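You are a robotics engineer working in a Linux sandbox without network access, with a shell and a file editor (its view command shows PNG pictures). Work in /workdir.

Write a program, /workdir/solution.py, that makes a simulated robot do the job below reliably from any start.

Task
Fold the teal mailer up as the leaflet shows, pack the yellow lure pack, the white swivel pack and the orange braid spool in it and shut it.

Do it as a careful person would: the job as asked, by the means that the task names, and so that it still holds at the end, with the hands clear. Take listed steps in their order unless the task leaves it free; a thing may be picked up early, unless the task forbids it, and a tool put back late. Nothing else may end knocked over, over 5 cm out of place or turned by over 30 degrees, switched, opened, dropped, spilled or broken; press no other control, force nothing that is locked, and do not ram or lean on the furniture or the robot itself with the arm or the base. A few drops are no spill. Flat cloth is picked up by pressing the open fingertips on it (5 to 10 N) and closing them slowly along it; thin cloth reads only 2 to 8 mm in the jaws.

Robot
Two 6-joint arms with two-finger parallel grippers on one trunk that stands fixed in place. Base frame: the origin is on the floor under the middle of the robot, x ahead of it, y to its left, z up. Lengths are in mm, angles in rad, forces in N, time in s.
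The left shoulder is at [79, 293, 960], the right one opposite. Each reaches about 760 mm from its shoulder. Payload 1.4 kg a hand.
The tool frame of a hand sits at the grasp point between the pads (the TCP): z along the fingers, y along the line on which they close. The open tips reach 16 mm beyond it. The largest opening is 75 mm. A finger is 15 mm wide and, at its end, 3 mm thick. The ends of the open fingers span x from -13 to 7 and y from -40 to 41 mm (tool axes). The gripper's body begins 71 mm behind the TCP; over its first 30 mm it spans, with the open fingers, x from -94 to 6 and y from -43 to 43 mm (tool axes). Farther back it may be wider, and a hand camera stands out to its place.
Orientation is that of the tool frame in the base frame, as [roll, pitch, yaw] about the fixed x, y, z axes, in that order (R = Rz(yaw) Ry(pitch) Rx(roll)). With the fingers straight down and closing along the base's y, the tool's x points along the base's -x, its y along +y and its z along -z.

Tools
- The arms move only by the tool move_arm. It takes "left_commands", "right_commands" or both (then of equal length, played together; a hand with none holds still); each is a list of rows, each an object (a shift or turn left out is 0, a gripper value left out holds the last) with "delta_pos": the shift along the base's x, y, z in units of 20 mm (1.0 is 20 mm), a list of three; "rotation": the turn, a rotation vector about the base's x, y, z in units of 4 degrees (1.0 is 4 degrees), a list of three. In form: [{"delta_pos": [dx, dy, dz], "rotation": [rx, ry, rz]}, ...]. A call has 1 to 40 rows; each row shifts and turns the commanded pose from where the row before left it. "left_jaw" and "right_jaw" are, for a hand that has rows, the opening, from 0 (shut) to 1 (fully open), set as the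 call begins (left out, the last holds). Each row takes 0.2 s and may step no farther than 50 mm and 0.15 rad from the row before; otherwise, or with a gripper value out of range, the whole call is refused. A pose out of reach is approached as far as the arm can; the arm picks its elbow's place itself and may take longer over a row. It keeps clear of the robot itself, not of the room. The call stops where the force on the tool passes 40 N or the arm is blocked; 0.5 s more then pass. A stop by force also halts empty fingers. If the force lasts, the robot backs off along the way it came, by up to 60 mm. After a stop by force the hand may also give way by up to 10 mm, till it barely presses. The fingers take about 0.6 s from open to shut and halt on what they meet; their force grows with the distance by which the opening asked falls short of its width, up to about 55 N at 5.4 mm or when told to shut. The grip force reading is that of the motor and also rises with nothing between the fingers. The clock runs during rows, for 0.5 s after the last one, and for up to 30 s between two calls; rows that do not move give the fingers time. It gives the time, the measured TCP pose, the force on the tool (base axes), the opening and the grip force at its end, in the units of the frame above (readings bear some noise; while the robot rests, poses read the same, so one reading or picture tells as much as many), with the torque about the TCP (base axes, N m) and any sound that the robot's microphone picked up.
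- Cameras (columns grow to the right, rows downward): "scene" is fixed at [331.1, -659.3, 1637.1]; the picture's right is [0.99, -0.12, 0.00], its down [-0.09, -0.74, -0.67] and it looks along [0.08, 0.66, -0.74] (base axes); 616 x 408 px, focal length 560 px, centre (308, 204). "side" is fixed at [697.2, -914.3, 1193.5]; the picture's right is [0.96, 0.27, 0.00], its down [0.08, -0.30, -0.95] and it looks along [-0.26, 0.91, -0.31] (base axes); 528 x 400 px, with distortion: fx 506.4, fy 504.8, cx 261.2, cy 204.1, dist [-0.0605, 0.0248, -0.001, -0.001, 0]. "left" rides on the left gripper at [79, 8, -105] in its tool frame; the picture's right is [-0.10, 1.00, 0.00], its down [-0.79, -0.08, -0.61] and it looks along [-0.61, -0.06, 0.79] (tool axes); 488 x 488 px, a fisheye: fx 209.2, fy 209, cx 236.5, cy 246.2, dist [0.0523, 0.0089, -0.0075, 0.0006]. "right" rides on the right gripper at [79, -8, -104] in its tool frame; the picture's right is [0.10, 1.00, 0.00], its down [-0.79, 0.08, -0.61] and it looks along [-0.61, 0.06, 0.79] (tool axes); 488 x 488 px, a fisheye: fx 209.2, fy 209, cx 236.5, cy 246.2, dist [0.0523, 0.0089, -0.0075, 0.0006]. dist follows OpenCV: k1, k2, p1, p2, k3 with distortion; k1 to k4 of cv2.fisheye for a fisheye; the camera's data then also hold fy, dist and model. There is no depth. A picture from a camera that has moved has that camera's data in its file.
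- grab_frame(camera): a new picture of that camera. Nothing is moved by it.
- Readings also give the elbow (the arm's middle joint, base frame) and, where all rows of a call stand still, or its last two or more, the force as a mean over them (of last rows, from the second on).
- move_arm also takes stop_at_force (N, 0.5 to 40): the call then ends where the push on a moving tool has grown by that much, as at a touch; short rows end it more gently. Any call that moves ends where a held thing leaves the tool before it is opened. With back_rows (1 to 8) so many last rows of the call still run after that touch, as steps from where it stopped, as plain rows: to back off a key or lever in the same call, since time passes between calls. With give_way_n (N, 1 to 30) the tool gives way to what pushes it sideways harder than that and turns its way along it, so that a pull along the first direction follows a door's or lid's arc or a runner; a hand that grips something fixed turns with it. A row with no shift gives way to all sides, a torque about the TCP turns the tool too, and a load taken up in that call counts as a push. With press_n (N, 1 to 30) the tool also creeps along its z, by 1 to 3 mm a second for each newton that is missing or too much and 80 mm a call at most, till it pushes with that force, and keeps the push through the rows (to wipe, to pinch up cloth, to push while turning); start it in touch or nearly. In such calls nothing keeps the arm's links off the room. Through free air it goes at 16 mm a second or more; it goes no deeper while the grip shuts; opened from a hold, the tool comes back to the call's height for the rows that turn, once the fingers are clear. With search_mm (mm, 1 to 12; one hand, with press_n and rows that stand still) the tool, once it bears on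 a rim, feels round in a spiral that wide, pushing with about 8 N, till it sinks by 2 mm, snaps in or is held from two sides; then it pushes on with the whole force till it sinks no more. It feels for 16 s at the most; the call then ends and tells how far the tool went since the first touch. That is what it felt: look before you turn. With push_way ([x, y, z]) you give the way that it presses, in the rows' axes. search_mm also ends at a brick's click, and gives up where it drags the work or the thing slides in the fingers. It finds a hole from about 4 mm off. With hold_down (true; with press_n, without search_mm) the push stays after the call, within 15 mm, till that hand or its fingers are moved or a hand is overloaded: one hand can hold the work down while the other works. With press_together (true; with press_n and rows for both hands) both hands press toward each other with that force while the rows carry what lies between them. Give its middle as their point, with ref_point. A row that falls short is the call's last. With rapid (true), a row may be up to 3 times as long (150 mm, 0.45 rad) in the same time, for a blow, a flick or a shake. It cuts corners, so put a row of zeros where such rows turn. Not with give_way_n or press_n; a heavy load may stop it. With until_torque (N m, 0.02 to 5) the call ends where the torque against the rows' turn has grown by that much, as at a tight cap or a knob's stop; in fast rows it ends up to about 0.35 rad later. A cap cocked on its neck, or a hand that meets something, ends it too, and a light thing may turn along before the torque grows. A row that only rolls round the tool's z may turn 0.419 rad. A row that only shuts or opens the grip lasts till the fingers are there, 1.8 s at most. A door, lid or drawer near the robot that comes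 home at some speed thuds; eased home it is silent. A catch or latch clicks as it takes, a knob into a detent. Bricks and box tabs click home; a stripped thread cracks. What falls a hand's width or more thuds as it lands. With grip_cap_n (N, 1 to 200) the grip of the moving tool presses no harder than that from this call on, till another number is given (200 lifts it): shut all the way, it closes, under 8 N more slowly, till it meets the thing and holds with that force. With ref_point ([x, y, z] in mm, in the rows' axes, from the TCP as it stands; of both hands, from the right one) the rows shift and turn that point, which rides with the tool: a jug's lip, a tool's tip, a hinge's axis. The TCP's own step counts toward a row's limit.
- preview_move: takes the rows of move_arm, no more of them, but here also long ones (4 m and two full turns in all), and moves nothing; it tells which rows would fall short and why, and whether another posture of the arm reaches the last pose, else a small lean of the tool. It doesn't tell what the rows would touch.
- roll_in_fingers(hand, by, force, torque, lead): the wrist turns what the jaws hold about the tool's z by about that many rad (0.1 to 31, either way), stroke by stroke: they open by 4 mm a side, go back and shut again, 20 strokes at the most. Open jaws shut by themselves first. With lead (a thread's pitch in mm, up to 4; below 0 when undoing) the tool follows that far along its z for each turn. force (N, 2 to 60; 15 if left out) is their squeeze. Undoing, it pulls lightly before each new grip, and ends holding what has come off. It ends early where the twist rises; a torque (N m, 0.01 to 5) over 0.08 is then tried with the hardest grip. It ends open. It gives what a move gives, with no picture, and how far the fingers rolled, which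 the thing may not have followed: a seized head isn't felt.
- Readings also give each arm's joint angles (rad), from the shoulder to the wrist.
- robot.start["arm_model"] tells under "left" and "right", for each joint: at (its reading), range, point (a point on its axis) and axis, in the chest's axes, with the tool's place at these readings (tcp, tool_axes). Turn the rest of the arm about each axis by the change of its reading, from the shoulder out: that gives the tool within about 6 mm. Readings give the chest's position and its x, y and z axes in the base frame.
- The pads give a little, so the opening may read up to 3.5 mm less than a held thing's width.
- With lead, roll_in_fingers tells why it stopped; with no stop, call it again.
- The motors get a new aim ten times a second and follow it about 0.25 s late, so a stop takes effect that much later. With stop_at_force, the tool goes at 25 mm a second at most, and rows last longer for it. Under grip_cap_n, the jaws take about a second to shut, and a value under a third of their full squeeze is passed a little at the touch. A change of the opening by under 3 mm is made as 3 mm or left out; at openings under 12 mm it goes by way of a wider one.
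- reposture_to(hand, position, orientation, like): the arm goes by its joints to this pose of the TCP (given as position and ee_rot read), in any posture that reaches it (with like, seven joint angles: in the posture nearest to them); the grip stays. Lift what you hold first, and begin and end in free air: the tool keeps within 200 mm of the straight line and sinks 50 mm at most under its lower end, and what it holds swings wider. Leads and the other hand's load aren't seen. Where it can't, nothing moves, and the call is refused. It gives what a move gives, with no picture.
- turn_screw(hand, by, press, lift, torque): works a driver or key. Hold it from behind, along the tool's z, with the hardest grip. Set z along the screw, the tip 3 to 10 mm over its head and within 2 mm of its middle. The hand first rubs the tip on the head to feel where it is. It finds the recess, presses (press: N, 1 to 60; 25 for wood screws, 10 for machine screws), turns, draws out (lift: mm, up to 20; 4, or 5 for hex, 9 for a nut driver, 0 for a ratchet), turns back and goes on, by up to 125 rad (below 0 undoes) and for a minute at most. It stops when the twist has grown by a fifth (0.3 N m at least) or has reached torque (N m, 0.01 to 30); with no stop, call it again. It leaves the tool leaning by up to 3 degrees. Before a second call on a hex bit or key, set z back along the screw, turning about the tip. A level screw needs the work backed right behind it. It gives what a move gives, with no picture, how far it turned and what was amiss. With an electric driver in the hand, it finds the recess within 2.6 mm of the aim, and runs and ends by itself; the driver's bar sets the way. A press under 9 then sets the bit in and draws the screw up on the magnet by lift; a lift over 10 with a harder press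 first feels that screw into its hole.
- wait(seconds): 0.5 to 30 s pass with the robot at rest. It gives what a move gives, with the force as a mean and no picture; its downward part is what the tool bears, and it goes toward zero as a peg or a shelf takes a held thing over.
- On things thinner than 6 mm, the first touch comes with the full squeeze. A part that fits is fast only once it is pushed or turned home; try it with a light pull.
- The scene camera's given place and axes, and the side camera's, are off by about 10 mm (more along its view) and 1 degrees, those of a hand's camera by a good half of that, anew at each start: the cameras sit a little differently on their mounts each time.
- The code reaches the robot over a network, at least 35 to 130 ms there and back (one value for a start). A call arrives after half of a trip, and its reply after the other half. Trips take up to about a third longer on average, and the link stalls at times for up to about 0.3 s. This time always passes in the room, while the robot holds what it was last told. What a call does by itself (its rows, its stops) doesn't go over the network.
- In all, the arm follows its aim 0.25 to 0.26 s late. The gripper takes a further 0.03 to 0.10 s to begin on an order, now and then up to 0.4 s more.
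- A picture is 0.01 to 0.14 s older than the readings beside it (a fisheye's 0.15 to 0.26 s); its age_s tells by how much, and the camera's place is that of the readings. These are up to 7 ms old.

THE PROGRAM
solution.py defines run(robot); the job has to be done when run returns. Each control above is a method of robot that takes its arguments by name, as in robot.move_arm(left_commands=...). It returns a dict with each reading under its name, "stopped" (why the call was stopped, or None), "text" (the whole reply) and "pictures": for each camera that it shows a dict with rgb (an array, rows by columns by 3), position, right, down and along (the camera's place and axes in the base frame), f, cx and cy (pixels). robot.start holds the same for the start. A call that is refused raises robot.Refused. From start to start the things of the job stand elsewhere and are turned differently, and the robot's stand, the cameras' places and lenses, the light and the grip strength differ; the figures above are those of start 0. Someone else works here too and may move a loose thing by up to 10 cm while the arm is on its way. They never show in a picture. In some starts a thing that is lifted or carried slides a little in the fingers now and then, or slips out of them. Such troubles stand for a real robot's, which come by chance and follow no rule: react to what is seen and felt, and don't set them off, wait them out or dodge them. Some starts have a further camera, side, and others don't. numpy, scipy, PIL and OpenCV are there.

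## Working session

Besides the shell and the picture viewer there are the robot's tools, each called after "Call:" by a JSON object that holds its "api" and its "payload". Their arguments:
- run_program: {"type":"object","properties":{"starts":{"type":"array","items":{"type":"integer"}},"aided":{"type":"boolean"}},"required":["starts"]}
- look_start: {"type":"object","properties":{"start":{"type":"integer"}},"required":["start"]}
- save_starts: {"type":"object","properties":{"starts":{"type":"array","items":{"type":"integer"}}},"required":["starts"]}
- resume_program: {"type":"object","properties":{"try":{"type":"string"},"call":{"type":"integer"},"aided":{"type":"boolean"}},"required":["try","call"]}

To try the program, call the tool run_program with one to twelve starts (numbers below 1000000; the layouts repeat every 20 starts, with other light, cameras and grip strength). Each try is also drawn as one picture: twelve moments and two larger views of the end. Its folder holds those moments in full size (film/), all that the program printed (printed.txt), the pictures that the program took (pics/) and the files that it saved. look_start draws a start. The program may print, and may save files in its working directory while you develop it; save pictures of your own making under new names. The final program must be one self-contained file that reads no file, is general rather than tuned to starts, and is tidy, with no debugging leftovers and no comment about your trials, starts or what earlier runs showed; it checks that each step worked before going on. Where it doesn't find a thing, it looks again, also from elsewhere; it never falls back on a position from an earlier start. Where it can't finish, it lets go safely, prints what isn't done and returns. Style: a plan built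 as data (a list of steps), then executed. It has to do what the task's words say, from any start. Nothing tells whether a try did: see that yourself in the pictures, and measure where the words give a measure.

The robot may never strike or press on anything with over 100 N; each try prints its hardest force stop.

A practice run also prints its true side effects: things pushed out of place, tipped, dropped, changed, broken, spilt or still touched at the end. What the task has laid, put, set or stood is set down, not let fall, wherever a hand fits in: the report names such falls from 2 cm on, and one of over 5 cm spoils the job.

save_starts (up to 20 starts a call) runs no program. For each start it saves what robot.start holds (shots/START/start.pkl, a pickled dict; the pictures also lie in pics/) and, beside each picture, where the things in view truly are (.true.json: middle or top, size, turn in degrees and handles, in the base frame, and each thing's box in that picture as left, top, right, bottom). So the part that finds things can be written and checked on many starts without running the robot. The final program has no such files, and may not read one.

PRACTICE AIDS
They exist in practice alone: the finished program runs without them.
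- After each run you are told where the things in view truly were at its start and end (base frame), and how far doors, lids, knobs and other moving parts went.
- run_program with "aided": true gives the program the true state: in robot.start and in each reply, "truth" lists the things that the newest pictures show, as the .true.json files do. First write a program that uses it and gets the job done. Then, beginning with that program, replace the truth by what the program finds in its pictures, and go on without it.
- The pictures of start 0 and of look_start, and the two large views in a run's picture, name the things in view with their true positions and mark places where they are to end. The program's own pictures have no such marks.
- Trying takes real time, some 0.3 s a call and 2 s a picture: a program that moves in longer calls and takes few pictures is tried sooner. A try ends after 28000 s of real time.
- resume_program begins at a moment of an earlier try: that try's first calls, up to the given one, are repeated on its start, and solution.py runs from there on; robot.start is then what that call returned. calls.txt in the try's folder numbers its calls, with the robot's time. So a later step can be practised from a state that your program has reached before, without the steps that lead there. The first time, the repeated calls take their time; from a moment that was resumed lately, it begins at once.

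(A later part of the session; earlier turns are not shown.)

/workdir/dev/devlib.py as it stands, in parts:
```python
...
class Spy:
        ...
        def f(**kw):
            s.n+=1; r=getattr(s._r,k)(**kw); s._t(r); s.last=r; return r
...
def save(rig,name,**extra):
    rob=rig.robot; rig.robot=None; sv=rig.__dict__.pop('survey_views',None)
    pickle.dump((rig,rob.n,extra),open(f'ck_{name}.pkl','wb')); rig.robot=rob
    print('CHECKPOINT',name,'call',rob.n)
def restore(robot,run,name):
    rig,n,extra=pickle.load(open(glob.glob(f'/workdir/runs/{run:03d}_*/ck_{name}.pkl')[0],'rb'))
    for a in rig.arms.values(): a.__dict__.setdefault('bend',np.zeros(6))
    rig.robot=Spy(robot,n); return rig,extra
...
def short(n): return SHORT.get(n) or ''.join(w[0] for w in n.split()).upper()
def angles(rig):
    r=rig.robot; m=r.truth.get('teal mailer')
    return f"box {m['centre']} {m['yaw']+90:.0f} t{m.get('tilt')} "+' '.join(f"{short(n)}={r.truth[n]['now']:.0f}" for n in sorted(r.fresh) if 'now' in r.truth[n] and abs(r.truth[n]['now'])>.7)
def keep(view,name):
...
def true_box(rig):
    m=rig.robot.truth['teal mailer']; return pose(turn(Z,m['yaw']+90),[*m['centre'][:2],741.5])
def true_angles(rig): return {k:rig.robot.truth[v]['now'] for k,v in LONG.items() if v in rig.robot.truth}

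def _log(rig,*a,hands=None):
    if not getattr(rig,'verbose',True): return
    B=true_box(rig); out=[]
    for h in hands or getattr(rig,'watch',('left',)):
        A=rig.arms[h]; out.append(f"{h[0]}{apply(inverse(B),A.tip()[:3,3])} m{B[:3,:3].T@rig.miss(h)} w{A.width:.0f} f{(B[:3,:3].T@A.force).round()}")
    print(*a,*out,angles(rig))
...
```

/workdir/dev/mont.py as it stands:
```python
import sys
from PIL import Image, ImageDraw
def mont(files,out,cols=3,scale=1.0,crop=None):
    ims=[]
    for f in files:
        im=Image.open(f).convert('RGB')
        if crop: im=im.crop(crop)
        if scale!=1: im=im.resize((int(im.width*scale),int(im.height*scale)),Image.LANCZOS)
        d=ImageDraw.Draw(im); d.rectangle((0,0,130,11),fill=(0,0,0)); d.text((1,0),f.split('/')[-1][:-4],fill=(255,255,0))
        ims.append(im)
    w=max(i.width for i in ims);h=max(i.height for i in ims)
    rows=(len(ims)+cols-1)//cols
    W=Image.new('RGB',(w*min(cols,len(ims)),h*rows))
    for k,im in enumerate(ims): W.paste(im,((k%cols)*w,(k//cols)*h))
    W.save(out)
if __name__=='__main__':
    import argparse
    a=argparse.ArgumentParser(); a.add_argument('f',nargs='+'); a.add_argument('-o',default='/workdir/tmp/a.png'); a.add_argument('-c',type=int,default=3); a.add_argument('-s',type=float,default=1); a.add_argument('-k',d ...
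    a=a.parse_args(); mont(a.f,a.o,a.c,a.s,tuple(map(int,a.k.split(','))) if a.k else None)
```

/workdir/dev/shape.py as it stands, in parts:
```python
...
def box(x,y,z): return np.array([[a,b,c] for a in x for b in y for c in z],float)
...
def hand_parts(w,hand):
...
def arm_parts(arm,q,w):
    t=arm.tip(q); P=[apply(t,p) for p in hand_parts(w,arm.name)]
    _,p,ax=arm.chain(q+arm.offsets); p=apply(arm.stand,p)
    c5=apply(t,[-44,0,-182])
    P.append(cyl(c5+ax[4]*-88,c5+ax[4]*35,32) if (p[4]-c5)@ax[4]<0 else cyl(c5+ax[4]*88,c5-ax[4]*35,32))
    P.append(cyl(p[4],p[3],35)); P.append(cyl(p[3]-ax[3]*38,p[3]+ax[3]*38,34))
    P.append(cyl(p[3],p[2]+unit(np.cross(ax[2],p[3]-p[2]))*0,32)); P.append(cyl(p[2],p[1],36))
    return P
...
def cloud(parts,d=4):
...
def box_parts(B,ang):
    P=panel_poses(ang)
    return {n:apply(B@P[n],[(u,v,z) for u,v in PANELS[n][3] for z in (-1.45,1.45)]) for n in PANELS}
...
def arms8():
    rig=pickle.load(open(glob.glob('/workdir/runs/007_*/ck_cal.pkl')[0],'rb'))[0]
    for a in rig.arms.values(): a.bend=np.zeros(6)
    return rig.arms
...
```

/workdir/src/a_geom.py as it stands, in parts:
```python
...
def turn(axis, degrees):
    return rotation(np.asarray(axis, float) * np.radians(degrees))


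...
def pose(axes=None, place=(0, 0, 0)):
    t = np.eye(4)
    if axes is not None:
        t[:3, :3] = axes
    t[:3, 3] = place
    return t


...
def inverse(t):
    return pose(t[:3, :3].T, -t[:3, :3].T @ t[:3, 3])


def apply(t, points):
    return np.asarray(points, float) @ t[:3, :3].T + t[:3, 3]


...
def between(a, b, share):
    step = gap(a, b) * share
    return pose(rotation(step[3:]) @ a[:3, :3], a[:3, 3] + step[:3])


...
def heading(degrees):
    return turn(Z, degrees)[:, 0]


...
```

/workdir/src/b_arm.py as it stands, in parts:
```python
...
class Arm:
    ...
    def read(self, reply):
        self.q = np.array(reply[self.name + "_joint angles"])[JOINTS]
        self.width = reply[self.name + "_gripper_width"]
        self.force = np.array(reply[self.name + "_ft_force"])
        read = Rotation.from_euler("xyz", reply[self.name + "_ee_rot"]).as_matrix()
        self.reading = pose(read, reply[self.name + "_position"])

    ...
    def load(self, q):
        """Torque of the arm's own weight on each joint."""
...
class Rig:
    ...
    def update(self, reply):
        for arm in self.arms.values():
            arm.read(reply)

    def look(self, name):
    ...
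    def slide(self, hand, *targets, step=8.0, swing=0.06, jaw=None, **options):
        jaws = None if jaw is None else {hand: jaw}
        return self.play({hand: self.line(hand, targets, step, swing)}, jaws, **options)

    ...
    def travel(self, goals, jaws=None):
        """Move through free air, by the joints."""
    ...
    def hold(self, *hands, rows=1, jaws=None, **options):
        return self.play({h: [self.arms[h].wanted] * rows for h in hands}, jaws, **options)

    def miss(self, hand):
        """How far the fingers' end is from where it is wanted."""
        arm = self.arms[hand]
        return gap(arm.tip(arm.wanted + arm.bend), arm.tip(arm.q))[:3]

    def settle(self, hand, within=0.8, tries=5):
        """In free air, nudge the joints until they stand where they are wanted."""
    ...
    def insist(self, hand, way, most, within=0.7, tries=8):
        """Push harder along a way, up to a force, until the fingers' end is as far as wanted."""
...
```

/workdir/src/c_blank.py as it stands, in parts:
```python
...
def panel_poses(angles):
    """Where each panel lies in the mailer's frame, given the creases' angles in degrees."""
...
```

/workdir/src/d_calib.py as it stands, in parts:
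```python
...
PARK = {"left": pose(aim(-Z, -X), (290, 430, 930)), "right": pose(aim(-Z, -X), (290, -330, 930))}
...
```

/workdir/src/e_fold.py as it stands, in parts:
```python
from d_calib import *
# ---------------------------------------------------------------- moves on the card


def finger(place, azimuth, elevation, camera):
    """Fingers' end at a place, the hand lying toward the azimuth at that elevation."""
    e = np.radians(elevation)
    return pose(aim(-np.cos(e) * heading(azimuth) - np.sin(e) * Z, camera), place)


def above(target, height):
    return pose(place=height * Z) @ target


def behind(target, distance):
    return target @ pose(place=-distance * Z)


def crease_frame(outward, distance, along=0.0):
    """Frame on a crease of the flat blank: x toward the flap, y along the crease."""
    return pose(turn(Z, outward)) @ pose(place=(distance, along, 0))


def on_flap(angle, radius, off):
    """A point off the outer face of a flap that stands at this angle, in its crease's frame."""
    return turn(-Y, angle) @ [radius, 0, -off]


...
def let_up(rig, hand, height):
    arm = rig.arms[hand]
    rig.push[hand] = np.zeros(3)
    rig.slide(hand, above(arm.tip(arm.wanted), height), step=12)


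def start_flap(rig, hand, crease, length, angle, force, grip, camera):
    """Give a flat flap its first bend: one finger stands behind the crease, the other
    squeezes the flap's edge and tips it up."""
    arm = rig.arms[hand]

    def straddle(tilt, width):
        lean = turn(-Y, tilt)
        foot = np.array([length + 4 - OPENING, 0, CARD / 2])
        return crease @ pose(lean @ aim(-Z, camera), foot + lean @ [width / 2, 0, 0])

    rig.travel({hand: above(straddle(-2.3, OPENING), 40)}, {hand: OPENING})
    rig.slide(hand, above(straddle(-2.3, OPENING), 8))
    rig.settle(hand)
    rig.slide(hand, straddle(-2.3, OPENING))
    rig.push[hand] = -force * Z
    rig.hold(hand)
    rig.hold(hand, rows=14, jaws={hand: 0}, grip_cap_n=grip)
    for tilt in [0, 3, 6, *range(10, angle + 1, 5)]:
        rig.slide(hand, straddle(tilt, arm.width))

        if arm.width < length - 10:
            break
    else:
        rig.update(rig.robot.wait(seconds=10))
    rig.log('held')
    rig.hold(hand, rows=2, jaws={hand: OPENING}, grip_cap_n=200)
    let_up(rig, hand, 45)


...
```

```bash
cd /workdir; cat >> src/e_fold.py <<'EOF'


SIGN = {"left": 1, "right": -1}
OTHER = {"left": "right", "right": "left"}


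def station(x, y, yaw=0.0):
    return pose(turn(Z, yaw), (x, y, TABLE + CARD / 2))


def take_hold(rig, hand, box, angles, along=55, lean=28):
    """Pinch the front wall from above, the hand leaning to its own side."""
    side, tilt = SIGN[hand], np.radians(lean)
    axes = aim(np.cos(tilt) * X - side * np.sin(tilt) * Y, side * Y)
    target = box @ panel_poses(angles)["front"] @ pose(axes, (-FRONT - 33, side * along, 0))
    rig.travel({hand: above(target, 70)}, {hand: 30})
    rig.slide(hand, above(target, 32))
    rig.settle(hand, 1.5)
    rig.slide(hand, target)
    rig.hold(hand, rows=3, jaws={hand: 0})
    rig.log('pinch', hands=[hand])


def carry(rig, hand, box, goal):
    """Slide the pinched mailer over the table."""
    arm = rig.arms[hand]
    grip = inverse(box) @ arm.tip(arm.wanted)
    rig.push[hand] = -1.5 * Z
    rig.slide(hand, *[between(box, goal, k) @ grip for k in np.linspace(0, 1, 7)[1:]], step=10)
    rig.log('carried', hands=[hand])


def let_go(rig, hand):
    rig.push[hand] = np.zeros(3)
    rig.hold(hand)
    rig.hold(hand, rows=2, jaws={hand: 25})
    let_up(rig, hand, 70)
    rig.travel({hand: PARK[hand]})


def fold_ear(rig, hand, box, angles, wall, goal):
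    side, end = SIGN[hand], 1 if wall == "back" else -1
    frame = box @ panel_poses(angles)[wall]
    axes = (box @ finger((0, 0, 0), side * 113, 33, heading(side * 203)))[:3, :3]

    def touch(angle):
        out, _, up = on_flap(angle, 38, 5)
        return pose(axes, apply(frame, (end * (FRONT + 20), side * (EAR + out), up)))

    rig.travel({hand: above(behind(touch(-18), 50), 20)}, {hand: 0})
    rig.slide(hand, touch(-18), step=12)
    for a in (0, 30, 60, 90, 115, goal):
        way = frame[:3, :3] @ turn(side * X, a) @ Z
        rig.push[hand] = way * 1.5
        rig.slide(hand, *[touch(a - k) for k in (15, 0)], step=6)
        rig.log(a, hands=[hand])
    rig.insist(hand, way, 4)
    rig.update(rig.robot.wait(seconds=10))
    rig.log('held', hands=[hand])
    rig.push[hand] = np.zeros(3)
    rig.slide(hand, touch(110), touch(80), behind(touch(60), 40))
    rig.log('off', hands=[hand])
EOF
cat > solution.py <<'EOF'
import sys; sys.path.insert(0,'/workdir/dev')
from devlib import *
def run(robot):
    rig,ex=restore(robot,29,'walls'); rig.look('left'); B=true_box(rig); L=rig.arms['left']; R=rig.arms['right']; A=true_angles(rig)
    rig.slide('right',above(R.tip(),60),step=20); rig.travel({'right':PARK['right']})
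    take_hold(rig,'left',B,A,30,0); carry(rig,'left',B,station(420,205)); let_go(rig,'left')
    rig.look('left'); B=true_box(rig); A.update(true_angles(rig)); rig.log('turned')
    save(rig,'yaw0',A=A)
    take_hold(rig,'left',B,A); rig.push['left']=-12*Z; rig.hold('left',rows=2); rig.look('right'); rig.log('hold'); B=true_box(rig); A.update(true_angles(rig))
    fold_ear(rig,'right',B,A,'front',136); rig.look('right')
    fold_ear(rig,'right',B,A,'back',136); rig.look('right'); rig.log('end')
    save(rig,'ears',A=A)
EOF
python3 - <<'EOF'
s=open('/workdir/dev/devlib.py').read()
s=s.replace('''return f"box {m['centre']} {m['yaw']+90:.0f} t{m.get('tilt')} "''','''return f"box {m['centre'][0]:.0f},{m['centre'][1]:.0f},{m['centre'][2]-741:.0f} {m['yaw']+90:.0f} "+(f"t{m['tilt']} " if m.get('tilt') else '')''')
s=s.replace("for n in sorted(r.fresh) if 'now' in r.truth[n] and abs(r.truth[n]['now'])>.7)","for n in sorted(r.fresh) if 'now' in r.truth[n] and changed(r,n))")
s=s.replace("def angles(rig):","def changed(r,n):\n    d=r.__dict__.setdefault('shown',{}); v=r.truth[n]['now']\n    if abs(v-d.get(n,0))>1.2: d[n]=v; return True\ndef angles(rig):")
s=s.replace('''f"{h[0]}{apply(inverse(B),A.tip()[:3,3])} m{B[:3,:3].T@rig.miss(h)} w{A.width:.0f} f{(B[:3,:3].T@A.force).round()}"''','''f"{h[0]} {i3(apply(inverse(B),A.tip()[:3,3]))} m {i3(B[:3,:3].T@rig.miss(h))} w{A.width:.0f} f {i3(B[:3,:3].T@A.force)}"''')
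s+="def i3(v): return ','.join(str(int(round(x))) for x in v)\n"
open('/workdir/dev/devlib.py','w').write(s)
EOF
```

```text
(no output)
```

Call:
{"api": "resume_program", "payload": {"try": "029_start8", "call": 220, "aided": true}}

```text
start 8: the program ran to its end; ended at 493 s after 47 calls; force stops 0; side effects: order front is still touched; picture: runs/030_start8/film.png
truly, at the start (base frame, mm): teal mailer middle [347.0, 160.0, 741.0], turned -90.0 degrees; yellow lure pack middle [494.0, -191.0, 762.0], turned -89.0 degrees; teal mailer inside top [351.0, 160.0, 743.0], turned -90.0 degrees; white swivel pack middle [354.0, -203.0, 761.0], turned -89.0 degrees; orange braid spool middle [426.0, -172.0, 761.0], turned -89.0 degrees; teal mailer right inner wall middle [348.0, -27.0, 741.0], turned to 0.0 degrees (shut 90.0, open 0.0); teal mailer front wall middle [264.0, 160.0, 741.0], turned to 0.0 degrees (shut 90.0, open 0.0); teal mailer right wall top middle [348.0, 5.0, 741.0], turned to 0.0 degrees (shut 90.0, open 0.0); order board middle [426.0, -192.0, 746.0], turned -89.0 degrees; teal mailer right front ear middle [266.0, 46.0, 741.0], turned to -0.0 degrees (shut 90.0, open 0.0); teal mailer right outer wall middle [348.0, 37.0, 741.0], turned to -0.0 degrees (shut 90.0, open 0.0); teal mailer back wall middle [430.0, 160.0, 741.0], turned to -0.0 degrees (shut 90.0, open 0.0); teal mailer left front ear middle [265.0, 273.0, 741.0], turned to -0.0 degrees (shut 90.0, open 0.0); teal mailer left outer wall middle [347.0, 282.0, 741.0], turned to -0.0 degrees (shut 90.0, open 0.0); teal mailer right back ear middle [429.0, 47.0, 741.0], turned to 0.0 degrees (shut 90.0, open 0.0); teal mailer left wall top middle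 [346.0, 315.0, 741.0], turned to 0.0 degrees (shut 90.0, open 0.0)
truly, at the end (base frame, mm): teal mailer middle [426.0, 207.0, 742.0], turned -89.0 degrees; yellow lure pack middle [494.0, -191.0, 762.0], turned -89.0 degrees; teal mailer inside top [430.0, 207.0, 743.0], turned -89.0 degrees; white swivel pack middle [354.0, -203.0, 761.0], turned -89.0 degrees; orange braid spool middle [426.0, -172.0, 761.0], turned -89.0 degrees; teal mailer left front ear middle [365.0, 319.0, 769.0], turned to -0.8 degrees (shut 90.0, open 0.0); teal mailer right wall top middle [429.0, 52.0, 742.0], turned to -0.0 degrees (shut 90.0, open 0.0); teal mailer right inner wall middle [430.0, 20.0, 742.0], turned to -0.0 degrees (shut 90.0, open 0.0); teal mailer right outer wall middle [429.0, 84.0, 742.0], turned to 0.0 degrees (shut 90.0, open 0.0); teal mailer front wall middle [368.0, 205.0, 770.0], turned to 82.3 degrees (shut 90.0, open 0.0); teal mailer right front ear middle [394.0, 115.0, 772.0], turned to 87.6 degrees (shut 90.0, open 0.0); teal mailer right back ear middle [497.0, 95.0, 765.0], turned to -3.3 degrees (shut 90.0, open 0.0); teal mailer left outer wall middle [423.0, 329.0, 742.0], turned to 0.1 degrees (shut 90.0, open 0.0); teal mailer left wall top middle [422.0, 362.0, 742.0], turned to -0.0 degrees (shut 90.0, open 0.0); teal mailer right lid wing middle [534.0, 106.0, 840.0], turned to 0.1 degrees (shut 90.0, open 0.0); teal mailer left back ear middle [491.0, 322.0, 766.0], turned to -0.9 degrees (shut 90.0, open 0.0)
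truly, parts that move: teal mailer right inner wall turns from 90 (shut) to 0 (open) degrees: 0 at the start, 0 to 0 on the way, -0 at the end; teal mailer front wall turns from 90 (shut) to 0 (open) degrees: 0 at the start, 0 to 140.4 on the way, 82.3 at the end; teal mailer right wall top turns from 90 (shut) to 0 (open) degrees: 0 at the start, 0 to 0 on the way, -0 at the end; teal mailer right front ear turns from 90 (shut) to 0 (open) degrees: -0 at the start, -11.7 to 147.3 on the way, 87.6 at the end; teal mailer right outer wall turns from 90 (shut) to 0 (open) degrees: -0 at the start, -0 to -0 on the way, 0 at the end; teal mailer back wall turns from 90 (shut) to 0 (open) degrees: -0 at the start, -0 to 81.7 on the way, 61.7 at the end; teal mailer left front ear turns from 90 (shut) to 0 (open) degrees: -0 at the start, -11.7 to -0 on the way, -0.8 at the end; teal mailer left outer wall turns from 90 (shut) to 0 (open) degrees: -0 at the start, -0 to 0.1 on the way, 0.1 at the end
pinch l -60,29,33 m -1,-2,-1 w2 f 0,0,4 box 365,165,0 105 B=81 F=84
carried l -58,27,33 m 1,-2,0 w2 f 1,-1,4 box 422,206,0 1 B=77
turned l -134,226,187 m -1,1,-2 w26 f -1,0,-1 box 423,205,0 0 tuck=14
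CHECKPOINT yaw0 call 235
pinch l -59,55,31 m -1,0,-2 w3 f -1,0,3 box 423,205,0 0 
hold l -59,56,31 m -1,1,-2 w3 f -2,0,15 box 423,205,1 0 
0 r -57,-124,24 m 5,3,4 w0 f -2,0,2 box 423,205,1 0 RFE=16
30 r -40,-122,27 m 3,2,5 w0 f -2,-1,0 box 423,205,1 0 RFE=39
60 r -24,-109,32 m 1,5,7 w0 f -2,-2,2 box 423,205,1 0 RFE=66
90 r -18,-92,31 m 0,4,5 w0 f -1,-3,1 box 423,205,1 0 RFE=96
115 r -22,-73,30 m -3,6,5 w0 f -1,-4,1 box 423,205,1 0 RFE=125
136 r -30,-61,29 m -5,5,5 w0 f -1,-3,2 box 423,205,1 0 RFE=146
held r -30,-61,29 m -4,6,5 w0 f -1,-2,2 box 423,205,1 0 
off r -43,-143,41 m -3,0,-4 w0 f 2,2,-3 box 423,205,1 0 RFE=88
0 r 47,-128,12 m -10,5,-5 w0 f 2,1,-1 box 426,207,1 2 F=82 RBE=-3
30 r 26,-125,19 m -11,5,-3 w0 f 3,0,-2 box 426,207,1 2 
60 r 13,-111,25 m -9,6,0 w0 f 3,1,-3 box 426,207,1 2 B=62
90 r 12,-93,32 m -4,6,3 w0 f 0,-1,2 box 426,207,1 2 
115 r 22,-76,37 m 2,5,9 w0 f -2,-2,2 box 426,207,1 1 
136 r 31,-66,35 m 5,4,8 w0 f -2,-1,2 box 426,207,1 1 
held r 31,-65,35 m 5,4,8 w0 f -2,-2,1 box 426,207,1 1 
off r 10,-145,46 m 0,0,-2 w0 f 2,1,-2 box 426,207,1 1 
end l -60,54,31 m 0,1,-2 w3 f -2,2,15 box 426,207,1 1 
CHECKPOINT ears call 267
```

```bash
cd /workdir; ls runs/030_start8/pics/*.png runs/030_start8/film; python3 dev/mont.py runs/030_start8/pics/*.png runs/030_start8/film/11*.png -c 3 -s 0.9
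```

```text
runs/030_start8/pics/263_left.png
runs/030_start8/pics/264_left.png
runs/030_start8/pics/279_left.png
runs/030_start8/pics/289_right.png
runs/030_start8/pics/302_right.png
runs/030_start8/pics/314_right.png

runs/030_start8/film:
00_333s.png
01_350s.png
02_350s.png
03_369s.png
04_390s.png
05_419s.png
06_419s.png
07_444s.png
08_467s.png
09_493s.png
10_493s.png
11_493s.png
```

View /workdir/tmp/a.png

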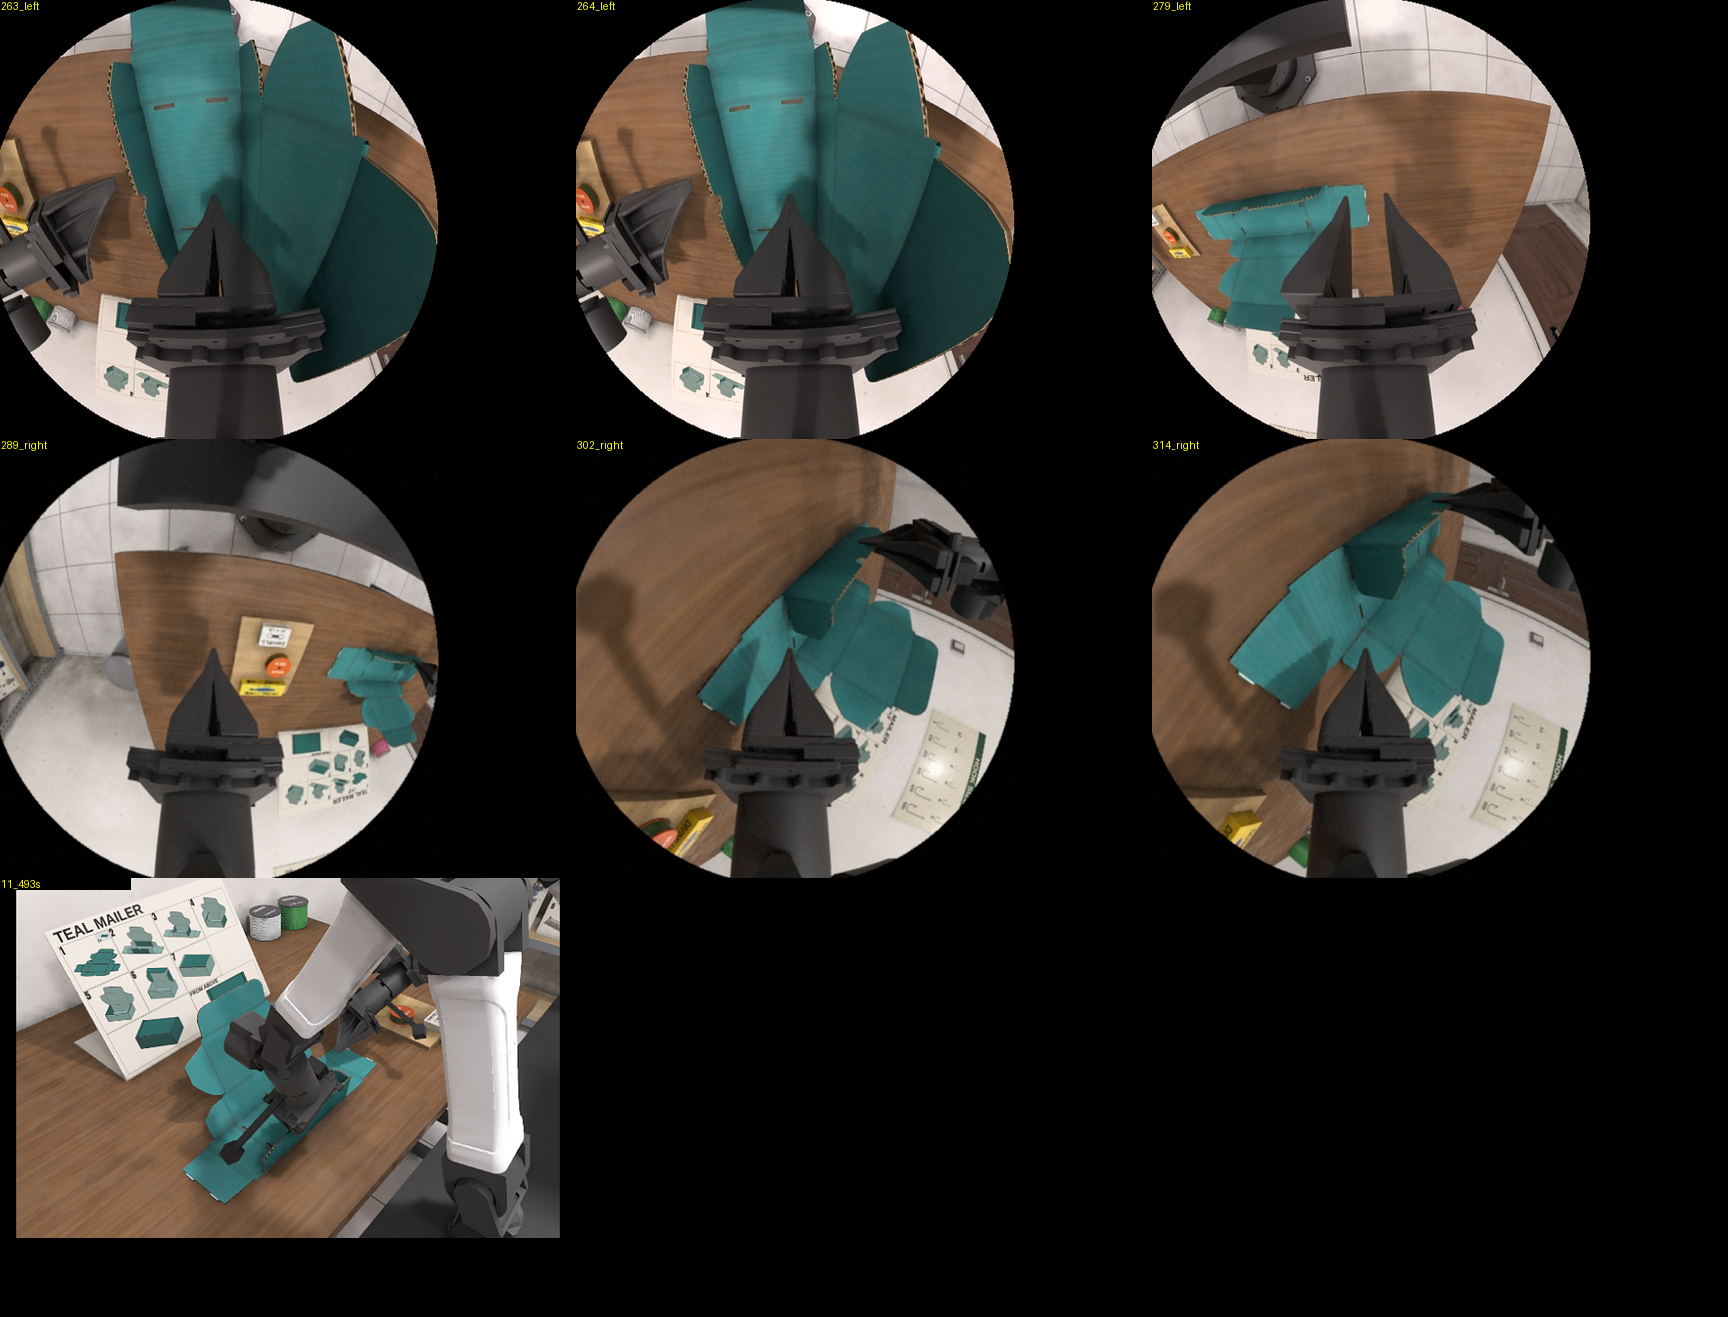

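```bash
cd /workdir; cat >> dev/devlib.py <<'EOF'
import traceback
_play=Rig.play
def _logged(rig,paths,jaws=None,**o):
    st=[f"{f.name}:{f.lineno}" for f in traceback.extract_stack()[:-1] if f.name not in('slide','hold','<module>') and ('workdir' in f.filename or 'solution' in f.filename)]
    if 'teal mailer' in getattr(rig.robot,'truth',{}):
        rec=dict(n=rig.robot.n,where=' '.join(st[-3:]),paths={h:[rig.arms[h].wanted]+list(p) for h,p in paths.items()},q={h:a.q for h,a in rig.arms.items()},
             w={h:(jaws or {}).get(h,a.width) for h,a in rig.arms.items()},B=true_box(rig),A={**getattr(rig,'known',{}),**true_angles(rig)})
        rig.known=rec['A']
        if not os.path.exists('arms.pkl'): pickle.dump(rig.arms,open('arms.pkl','wb'))
        pickle.dump(rec,open('paths.pkl','ab'))
    return _play(rig,paths,jaws,**o)
Rig.play=_logged
EOF
cat > dev/clear.py <<'EOF'
"clear.py RUN [first last]: close approaches on each logged path"
import sys; sys.path.insert(0,'/workdir/dev')
from shape import *
d=sorted(glob.glob(f'/workdir/runs/{int(sys.argv[1]):03d}_*'))[0]; lo,hi=(map(int,sys.argv[2:4]) if len(sys.argv)>3 else (0,1e9))
near=float(os.environ.get('NEAR',12)); only=os.environ.get('ONLY','')
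arms=pickle.load(open(d+'/arms.pkl','rb')); f=open(d+'/paths.pkl','rb')
NAMES=['fing']*3+['bar']+['fing']*3+['bar','body','wrist','bracket','cam','j5','j45','j4','fore','upper']
cache={}
def clouds(arm,q,w):
    k=(arm.name,round(w/4))
    if k not in cache: cache[k]=[cloud([p],6) for p in hand_parts(w,arm.name)]
    t=arm.tip(q); P=[apply(t,c) for c in cache[k]]+[cloud([p],14) for p in arm_parts(arm,q,w)[12:]]
    return np.vstack(P),np.concatenate([[n]*len(p) for n,p in zip(NAMES,P)])
while True:
    try: r=pickle.load(f)
    except EOFError: break
    if not lo<=r['n']<=hi or only not in r['where']: continue
    bp={n:cloud([p],4) for n,p in box_parts(r['B'],r['A']).items() if p[:,2].max()>746}
    tr=cKDTree(np.vstack(list(bp.values()))) if bp else None; nm=np.concatenate([[n]*len(p) for n,p in bp.items()]) if bp else None
    out={}
    def note(k,v,i):
        if v<near and v<out.get(k,(99,))[0]: out[k]=(v,i)
    for h,p in r['paths'].items():
        if np.abs(p[-1]-p[0]).max()<1e-6 and len(p)<4: continue
        o='left' if h=='right' else 'right'; oc=cKDTree(clouds(arms[o],r['q'][o],r['w'][o])[0])
        for i,q in enumerate(p):
            c,parts=clouds(arms[h],q,r['w'][h]); i=f'{i}/{len(p)-1}'
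            if tr:
                dd,j=tr.query(c,distance_upper_bound=near)
                for k in np.nonzero(dd<near)[0]: note(f'{h[0]}.{parts[k]}-{nm[j[k]]}',dd[k],i)
            dd=oc.query(c,distance_upper_bound=near)[0]; note(f'{h[0]}.{parts[dd.argmin()]}-OTHER',dd.min(),i)
            k=c[:,2].argmin()
            if parts[k]!='fing': note(f'{h[0]}.{parts[k]}-TABLE',c[k,2]-740,i)
            for n,a,b in (('PLAT',[-150,-400,800],[150,400,890]),('BOARD',[300,-290,700],[530,-110,772]),('LEAF',[640,-200,700],[900,600,1000])):
                cc=c[parts!='upper']; note(f'{h[0]}-{n}',np.linalg.norm(np.maximum(np.maximum(cc-b,a-cc),0),axis=1).min(),i)
    if out: print(r['n'],r['where'],'|',' '.join(f'{k}={v:.0f}@{i}' for k,(v,i) in out.items()))
EOF
python3 - <<'EOF'
s=open('/workdir/src/e_fold.py').read()
s=s.replace("""    rig.travel({hand: above(behind(touch(-18), 50), 20)}, {hand: 0})
    rig.slide(hand, touch(-18), step=12)
""","""    outside = pose(place=box[:3, :3] @ (0, side * 75, 25))
    rig.travel({hand: outside @ touch(-22)}, {hand: 0})
    rig.slide(hand, touch(-22), step=12)
""").replace("rig.slide(hand, touch(110), touch(80), behind(touch(60), 40))","rig.slide(hand, touch(110), touch(80), outside @ touch(20))")
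s=s.replace("""    rig.slide(hand, *[between(box, goal, k) @ grip for k in np.linspace(0, 1, 7)[1:]], step=10)
    rig.log('carried', hands=[hand])
""","""    for k in np.linspace(0, 1, 7)[1:]:
        rig.slide(hand, between(box, goal, k) @ grip, step=10)
        rig.log('carried', hands=[hand])
""").replace("        rig.log(a, hands=[hand])\n","        if a % 60 == 0: rig.log(a, hands=[hand])\n")
open('/workdir/src/e_fold.py','w').write(s)
EOF
sed -i "s/,136)/,128)/g" solution.py
```

```text
(no output)
```

Call:
{"api": "resume_program", "payload": {"try": "029_start8", "call": 220, "aided": true}}

```text
start 8: the program ran to its end; ended at 499 s after 51 calls; force stops 0; side effects: order front is still touched; picture: runs/031_start8/film.png
truly, at the start (base frame, mm): teal mailer middle [347.0, 160.0, 741.0], turned -90.0 degrees; yellow lure pack middle [494.0, -191.0, 762.0], turned -89.0 degrees; teal mailer inside top [351.0, 160.0, 743.0], turned -90.0 degrees; white swivel pack middle [354.0, -203.0, 761.0], turned -89.0 degrees; orange braid spool middle [426.0, -172.0, 761.0], turned -89.0 degrees; teal mailer right inner wall middle [348.0, -27.0, 741.0], turned to 0.0 degrees (shut 90.0, open 0.0); teal mailer front wall middle [264.0, 160.0, 741.0], turned to 0.0 degrees (shut 90.0, open 0.0); teal mailer right wall top middle [348.0, 5.0, 741.0], turned to 0.0 degrees (shut 90.0, open 0.0); order board middle [426.0, -192.0, 746.0], turned -89.0 degrees; teal mailer right front ear middle [266.0, 46.0, 741.0], turned to -0.0 degrees (shut 90.0, open 0.0); teal mailer right outer wall middle [348.0, 37.0, 741.0], turned to -0.0 degrees (shut 90.0, open 0.0); teal mailer back wall middle [430.0, 160.0, 741.0], turned to -0.0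 degrees (shut 90.0, open 0.0); teal mailer left front ear middle [265.0, 273.0, 741.0], turned to -0.0 degrees (shut 90.0, open 0.0); teal mailer left outer wall middle [347.0, 282.0, 741.0], turned to -0.0 degrees (shut 90.0, open 0.0); teal mailer right back ear middle [429.0, 47.0, 741.0], turned to 0.0 degrees (shut 90.0, open 0.0); teal mailer left wall top middle [346.0, 315.0, 741.0], turned to 0.0 degrees (shut 90.0, open 0.0)
truly, at the end (base frame, mm): teal mailer middle [425.0, 206.0, 742.0], turned -90.0 degrees; yellow lure pack middle [494.0, -191.0, 762.0], turned -89.0 degrees; teal mailer inside top [429.0, 206.0, 743.0], turned -90.0 degrees; white swivel pack middle [354.0, -203.0, 761.0], turned -89.0 degrees; orange braid spool middle [426.0, -172.0, 761.0], turned -89.0 degrees; teal mailer left front ear middle [367.0, 320.0, 769.0], turned to -0.8 degrees (shut 90.0, open 0.0); teal mailer front wall middle [367.0, 206.0, 770.0], turned to 81.9 degrees (shut 90.0, open 0.0); teal mailer right inner wall middle [424.0, 19.0, 742.0], turned to -0.0 degrees (shut 90.0, open 0.0); teal mailer right wall top middle [424.0, 51.0, 742.0], turned to -0.0 degrees (shut 90.0, open 0.0); teal mailer left outer wall middle [425.0, 328.0, 742.0], turned to 1.0 degrees (shut 90.0, open 0.0); teal mailer right outer wall middle [424.0, 83.0, 742.0], turned to 0.3 degrees (shut 90.0, open 0.0); teal mailer left wall top middle [425.0, 361.0, 743.0], turned to -0.0 degrees (shut 90.0, open 0.0); teal mailer right back ear middle [466.0, 110.0, 775.0], turned to 75.7 degrees (shut 90.0, open 0.0); teal mailer right lid wing middle [515.0, 102.0, 846.0], turned to 0.1 degrees (shut 90.0, open 0.0); teal mailer left back ear middle [489.0, 319.0, 767.0], turned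 to -0.9 degrees (shut 90.0, open 0.0); teal mailer back wall middle [489.0, 206.0, 769.0], turned to 70.3 degrees (shut 90.0, open 0.0)
truly, parts that move: teal mailer right inner wall turns from 90 (shut) to 0 (open) degrees: 0 at the start, 0 to 0 on the way, -0 at the end; teal mailer front wall turns from 90 (shut) to 0 (open) degrees: 0 at the start, 0 to 85.8 on the way, 81.9 at the end; teal mailer right wall top turns from 90 (shut) to 0 (open) degrees: 0 at the start, 0 to 0 on the way, -0 at the end; teal mailer right front ear turns from 90 (shut) to 0 (open) degrees: -0 at the start, -0.8 to 139.4 on the way, 82.6 at the end; teal mailer right outer wall turns from 90 (shut) to 0 (open) degrees: -0 at the start, -0 to 0.3 on the way, 0.3 at the end; teal mailer back wall turns from 90 (shut) to 0 (open) degrees: -0 at the start, -0 to 81.2 on the way, 70.3 at the end; teal mailer left front ear turns from 90 (shut) to 0 (open) degrees: -0 at the start, -0.8 to -0 on the way, -0.8 at the end; teal mailer left outer wall turns from 90 (shut) to 0 (open) degrees: -0 at the start, -0 to 1 on the way, 1 at the end
pinch l -59,29,34 m 0,-2,1 w3 f 1,-1,4 box 365,166,1 105 B=81 F=84
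carried l -60,28,34 m 0,-2,2 w3 f -1,-1,0 box 373,176,0 89 B=79
carried l -61,29,34 m 2,-2,1 w3 f 0,-1,1 box 385,184,1 71 B=78 F=83
carried l -60,27,34 m 2,-1,2 w3 f 0,-2,2 box 393,190,0 53 
carried l -59,28,34 m -1,-1,1 w3 f 1,-2,2 box 401,194,0 36 B=77
carried l -59,28,34 m 0,-1,1 w3 f 1,-2,2 box 412,200,1 18 
carried l -59,27,34 m 1,-1,1 w3 f 1,-2,2 box 422,207,1 1 
turned l -133,224,186 m 0,1,-2 w24 f -1,1,-1 box 423,207,0 0 tuck=14
CHECKPOINT yaw0 call 241
pinch l -59,55,33 m 1,0,0 w3 f 0,0,1 box 424,206,1 0 
hold l -58,57,32 m 1,1,-1 w3 f -1,1,16 box 424,206,1 0 
0 r -59,-125,24 m 4,2,5 w0 f -3,0,1 box 425,206,1 0 RFE=15
60 r -24,-109,31 m 2,5,7 w0 f -2,-2,2 box 425,206,1 0 RFE=66
held r -28,-66,29 m -4,5,4 w0 f -1,-2,2 box 425,206,1 0 RFE=139
off r -52,-202,43 m -2,-1,-3 w0 f 0,1,-2 box 425,206,1 0 RFE=83
0 r 59,-129,13 m -4,0,-4 w0 f 4,1,-2 box 425,206,1 0 t1 RBE=14
60 r 23,-112,26 m -6,2,-1 w0 f 2,0,-2 box 425,206,1 0 B=80 RBE=66
held r 28,-69,31 m 1,3,3 w0 f -2,-3,2 box 425,206,1 0 B=70 RBE=128
off r 50,-201,45 m 1,0,0 w0 f 1,2,-1 box 425,206,1 0 RBE=76
end l -59,57,32 m 1,1,-1 w3 f 0,1,15 box 425,206,1 0 
CHECKPOINT ears call 271
```

```bash
cd /workdir; time python3 dev/clear.py 31 | cut -c1-260
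```

```text
Traceback (most recent call last):
  File "/workdir/dev/clear.py", line 35, in <module>
    cc=c[parts!='upper']; note(f'{h[0]}-{n}',np.linalg.norm(np.maximum(np.maximum(cc-b,a-cc),0),axis=1).min(),i)
       ~^^^^^^^^^^^^^^^^
IndexError: boolean index did not match indexed array along axis 0; size of axis is 9076 but size of corresponding boolean axis is 6814

real	0m0.902s
user	0m0.867s
sys	0m0.118s
```

```bash
cd /workdir; sed -i "s/^NAMES=.*/NAMES=['fing']*3+['bar']+['fing']*3+['bar','body','wrist','bracket','cam','j5','j45','j4','fore','upper']/; s/arm_parts(arm,q,w)\[12:\]/arm_parts(arm,q,w)[len(cache[k]):]/" dev/clear.py; python3 - <<'EOF'
import sys; sys.path.insert(0,'/workdir/dev')
from shape import *
A=arms8(); print(len(hand_parts(0,'left')),len(arm_parts(A['left'],A['left'].q,0)))
EOF
sed -n '/^def hand_parts/,/^def draw/p' dev/shape.py | head -5
cat > solution.py <<'EOF'
import sys; sys.path.insert(0,'/workdir/dev')
from devlib import *
def run(robot):
    rig,ex=restore(robot,31,'ears'); rig.look('right'); B=true_box(rig); L=rig.arms['left']; R=rig.arms['right']; A=ex['A']; A.update(true_angles(rig))
    F=B@panel_poses(A)['front']; ax=(B@finger((0,0,0),-140,62,-X))[:3,:3]
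    def touch(a,off):
        o,_,u=on_flap(a,38,off); return pose(ax,apply(F,(-54-28,-(89.8+o),u)))
    now=lambda: rig.robot.truth['right front ear']['now']
    rig.slide('right',above(R.tip(),70),step=20); rig.slide('right',above(touch(110,-6),45),step=20); rig.slide('right',touch(110,-6)); rig.look('right'); print(now())
    for a in (85,75,60,45,25):
        rig.slide('right',*[touch(k,-6) for k in range(110,a-1,-5)]); m=now(); rig.slide('right',*[touch(k,-6) for k in range(a,111,5)]); print('out',a,m,now())
    rig.slide('right',above(touch(110,-6),45),above(touch(10,6),45),touch(10,6),step=15)
    for a in (60,75,90,105,120):
        rig.slide('right',*[touch(k,6) for k in range(10,a+1,5)]); m=now(); rig.slide('right',*[touch(k,6) for k in range(a,9,-5)]); print('in',a,m,now())
EOF
```

```text
14 19
def hand_parts(w,hand):
    P=[]
    for s in (1,-1):
        for (z0,x0,t0),(z1,x1,t1) in zip(SEC,SEC[1:]):
            P.append(np.r_[box((x0,6),(s*w/2,s*(w/2+t0)),(z0,)),box((x1,6),(s*w/2,s*(w/2+t1)),(z1,))])
```

Call:
{"api": "resume_program", "payload": {"try": "031_start8", "call": 271, "aided": true}}

```text
start 8: the program ran to its end; ended at 578 s after 26 calls; force stops 0; side effects: order front is still touched; picture: runs/032_start8/film.png
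truly, at the start (base frame, mm): teal mailer middle [347.0, 160.0, 741.0], turned -90.0 degrees; yellow lure pack middle [494.0, -191.0, 762.0], turned -89.0 degrees; teal mailer inside top [351.0, 160.0, 743.0], turned -90.0 degrees; white swivel pack middle [354.0, -203.0, 761.0], turned -89.0 degrees; orange braid spool middle [426.0, -172.0, 761.0], turned -89.0 degrees; teal mailer right inner wall middle [348.0, -27.0, 741.0], turned to 0.0 degrees (shut 90.0, open 0.0); teal mailer front wall middle [264.0, 160.0, 741.0], turned to 0.0 degrees (shut 90.0, open 0.0); teal mailer right wall top middle [348.0, 5.0, 741.0], turned to 0.0 degrees (shut 90.0, open 0.0); order board middle [426.0, -192.0, 746.0], turned -89.0 degrees; teal mailer right front ear middle [266.0, 46.0, 741.0], turned to -0.0 degrees (shut 90.0, open 0.0); teal mailer right outer wall middle [348.0, 37.0, 741.0], turned to -0.0 degrees (shut 90.0, open 0.0); teal mailer back wall middle [430.0, 160.0, 741.0], turned to -0.0 degrees (shut 90.0, open 0.0); teal mailer left front ear middle [265.0, 273.0, 741.0], turned to -0.0 degrees (shut 90.0, open 0.0); teal mailer left outer wall middle [347.0, 282.0, 741.0], turned to -0.0 degrees (shut 90.0, open 0.0); teal mailer right back ear middle [429.0, 47.0, 741.0], turned to 0.0 degrees (shut 90.0, open 0.0); teal mailer left wall top middle [346.0, 315.0, 741.0], turned to 0.0 degrees (shut 90.0, open 0.0)
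truly, at the end (base frame, mm): teal mailer middle [425.0, 205.0, 742.0], turned -90.0 degrees; yellow lure pack middle [494.0, -191.0, 762.0], turned -89.0 degrees; white swivel pack middle [354.0, -203.0, 761.0], turned -89.0 degrees; orange braid spool middle [426.0, -172.0, 761.0], turned -89.0 degrees; teal mailer right front ear middle [386.0, 103.0, 772.0], turned to 56.5 degrees (shut 90.0, open 0.0); teal mailer left front ear middle [368.0, 319.0, 769.0], turned to -0.7 degrees (shut 90.0, open 0.0); teal mailer front wall middle [367.0, 206.0, 770.0], turned to 81.7 degrees (shut 90.0, open 0.0); teal mailer right outer wall middle [424.0, 83.0, 742.0], turned to 0.2 degrees (shut 90.0, open 0.0); teal mailer right wall top middle [424.0, 51.0, 742.0], turned to -0.0 degrees (shut 90.0, open 0.0); teal mailer right inner wall middle [424.0, 19.0, 742.0], turned to -0.0 degrees (shut 90.0, open 0.0); teal mailer left outer wall middle [426.0, 328.0, 742.0], turned to 0.9 degrees (shut 90.0, open 0.0); teal mailer right back ear middle [466.0, 109.0, 775.0], turned to 75.6 degrees (shut 90.0, open 0.0); teal mailer left wall top middle [426.0, 360.0, 742.0], turned to -0.0 degrees (shut 90.0, open 0.0); teal mailer left back ear middle [489.0, 319.0, 767.0], turned to -0.8 degrees (shut 90.0, open 0.0); teal mailer back wall middle [489.0, 205.0, 769.0], turned to 70.3 degrees (shut 90.0, open 0.0); teal mailer left inner wall middle [426.0, 392.0, 743.0], turned to -0.0 degrees (shut 90.0, open 0.0)
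truly, parts that move: teal mailer right inner wall turns from 90 (shut) to 0 (open) degrees: 0 at the start, 0 to 0 on the way, -0 at the end; teal mailer front wall turns from 90 (shut) to 0 (open) degrees: 0 at the start, 0 to 85.8 on the way, 81.7 at the end; teal mailer right wall top turns from 90 (shut) to 0 (open) degrees: 0 at the start, 0 to 0 on the way, -0 at the end; teal mailer right front ear turns from 90 (shut) to 0 (open) degrees: -0 at the start, -0.8 to 139.4 on the way, 56.5 at the end; teal mailer right outer wall turns from 90 (shut) to 0 (open) degrees: -0 at the start, -0 to 0.3 on the way, 0.2 at the end; teal mailer back wall turns from 90 (shut) to 0 (open) degrees: -0 at the start, -0 to 81.2 on the way, 70.3 at the end; teal mailer left front ear turns from 90 (shut) to 0 (open) degrees: -0 at the start, -0.8 to -0 on the way, -0.7 at the end; teal mailer left outer wall turns from 90 (shut) to 0 (open) degrees: -0 at the start, -0 to 1 on the way, 0.9 at the end
82.6
out 85 62.4 66.6
out 75 54.5 66.6
out 60 43.2 65.8
out 45 27.9 53.8
out 25 13.7 39.6
in 60 61.9 55.7
in 75 73.8 55.7
in 90 84.7 55.7
in 105 99.6 55.7
in 120 114.4 56.5
```

```bash
cd /workdir; sed -i "s/^NAMES=.*/NAMES=(['fing']*4+['bar'])*2+['body','wrist','bracket','cam','j5','j45','j4','fore','upper']/" dev/clear.py; python3 - <<'EOF'
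s=open('/workdir/src/e_fold.py').read()
s=s.replace("def start_flap(rig, hand, crease, length, angle, force, grip, camera):","def start_flap(rig, hand, crease, length, angle, force, grip, camera, slant=0):")
s=s.replace("""        foot = np.array([length + 4 - OPENING, 0, CARD / 2])
        return crease @ pose(lean @ aim(-Z, camera), foot + lean @ [width / 2, 0, 0])
""","""        foot = np.array([length + 4 - OPENING, 0, CARD / 2])
        return crease @ pose(lean @ axes, foot + lean @ [width / 2, 0, 5.5 * np.sin(np.radians(slant))])
""").replace("""    arm = rig.arms[hand]

    def straddle""","""    arm = rig.arms[hand]
    axes = turn(np.cross(Z, camera), slant) @ aim(-Z, camera)

    def straddle""")
s+='''

def roll_side(rig, hand, box):
    side = SIGN[hand]
    crease = box @ crease_frame(side * 90, SIDE)

    def at(x, z, lean, slant, width, swing=0):
        """The hand with its inner fingertip at (x, z)."""
        axes = turn(Z, side * swing) @ turn(Y, lean)
        return crease @ pose(axes @ turn(-side * X, slant) @ aim(-Z, side * Y),
                             np.array([x, 0, z]) + axes @ [width / 2, 0, 0])

    def polar(angle, radius, x=0, z=0):
        return x + radius * np.cos(np.radians(angle)), z + radius * np.sin(np.radians(angle))

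    rig.travel({hand: at(150, 50, 52, 0, 0, 15)}, {hand: 0})
    rig.slide(hand, at(135, 2, 52, 0, 0, 15))
    rig.settle(hand)
    rig.look(hand)
    rig.slide(hand, at(103, 2, 52, 0, 0, 15), step=5)
    rig.log('under', hands=[hand])
    for angle, slant, width, swing in ((15, 0, 0, 15), (35, 5, 0, 10), (55, 12, 0, 5), (70, 18, 30, 0), (85, 22, 60, 0), (100, 25, 60, 0)):
        rig.push[hand] = crease[:3, :3] @ turn(-Y, angle) @ Z * 1.2
        rig.slide(hand, at(*polar(angle, 101), 53, slant, width, swing), step=6, jaw=width)
        rig.log(angle, hands=[hand])
    rig.look(hand)
    save(rig, 'flapup')
    for angle, lean, width in ((130, 50, 60), (150, 42, 60), (165, 35, 60), (180, 28, 57), (195, 19, 53), (210, 11, 48), (225, 5, 41), (240, 0, 32), (255, 0, 21)):
        rig.push[hand] = crease[:3, :3] @ turn(-Y, angle) @ Z * (1.5 if angle < 200 else 0)
        rig.slide(hand, at(*polar(angle - 3, 44, -3, 58), lean, 30, width), step=5, jaw=width)
        rig.log(angle, hands=[hand])
        if angle in (180, 225, 255): rig.look(hand)
    rig.slide(hand, at(-8, 14, 0, 30, 10), jaw=10)
    rig.log('10', hands=[hand]); print(rig.robot.last['text'][-300:])
    rig.hold(hand, rows=5, jaws={hand: 0})
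    rig.log('0', hands=[hand]); print(rig.robot.last['text'][-300:])
    rig.hold(hand, rows=3, jaws={hand: 40})
    rig.log('open', hands=[hand])
    rig.look(hand)
'''
s=s.replace("from d_calib import *\n","from d_calib import *\ndef save(*a,**k):\n    import devlib; devlib.save(*a,**k)\n")
open('/workdir/src/e_fold.py','w').write(s)
EOF
cat > solution.py <<'EOF'
import sys; sys.path.insert(0,'/workdir/dev')
from devlib import *
def run(robot):
    rig,ex=restore(robot,31,'ears'); rig.look('right'); B=true_box(rig); L=rig.arms['left']; R=rig.arms['right']; A=ex['A']; A.update(true_angles(rig)); rig.known=A
    rig.watch=['right']
    start_flap(rig,'right',B@crease_frame(-90,158,-3),56.5,25,20,8,-Y,30); rig.log('set')
    roll_side(rig,'right',B)
    save(rig,'side',A=A)
EOF
```

```text
(no output)
```

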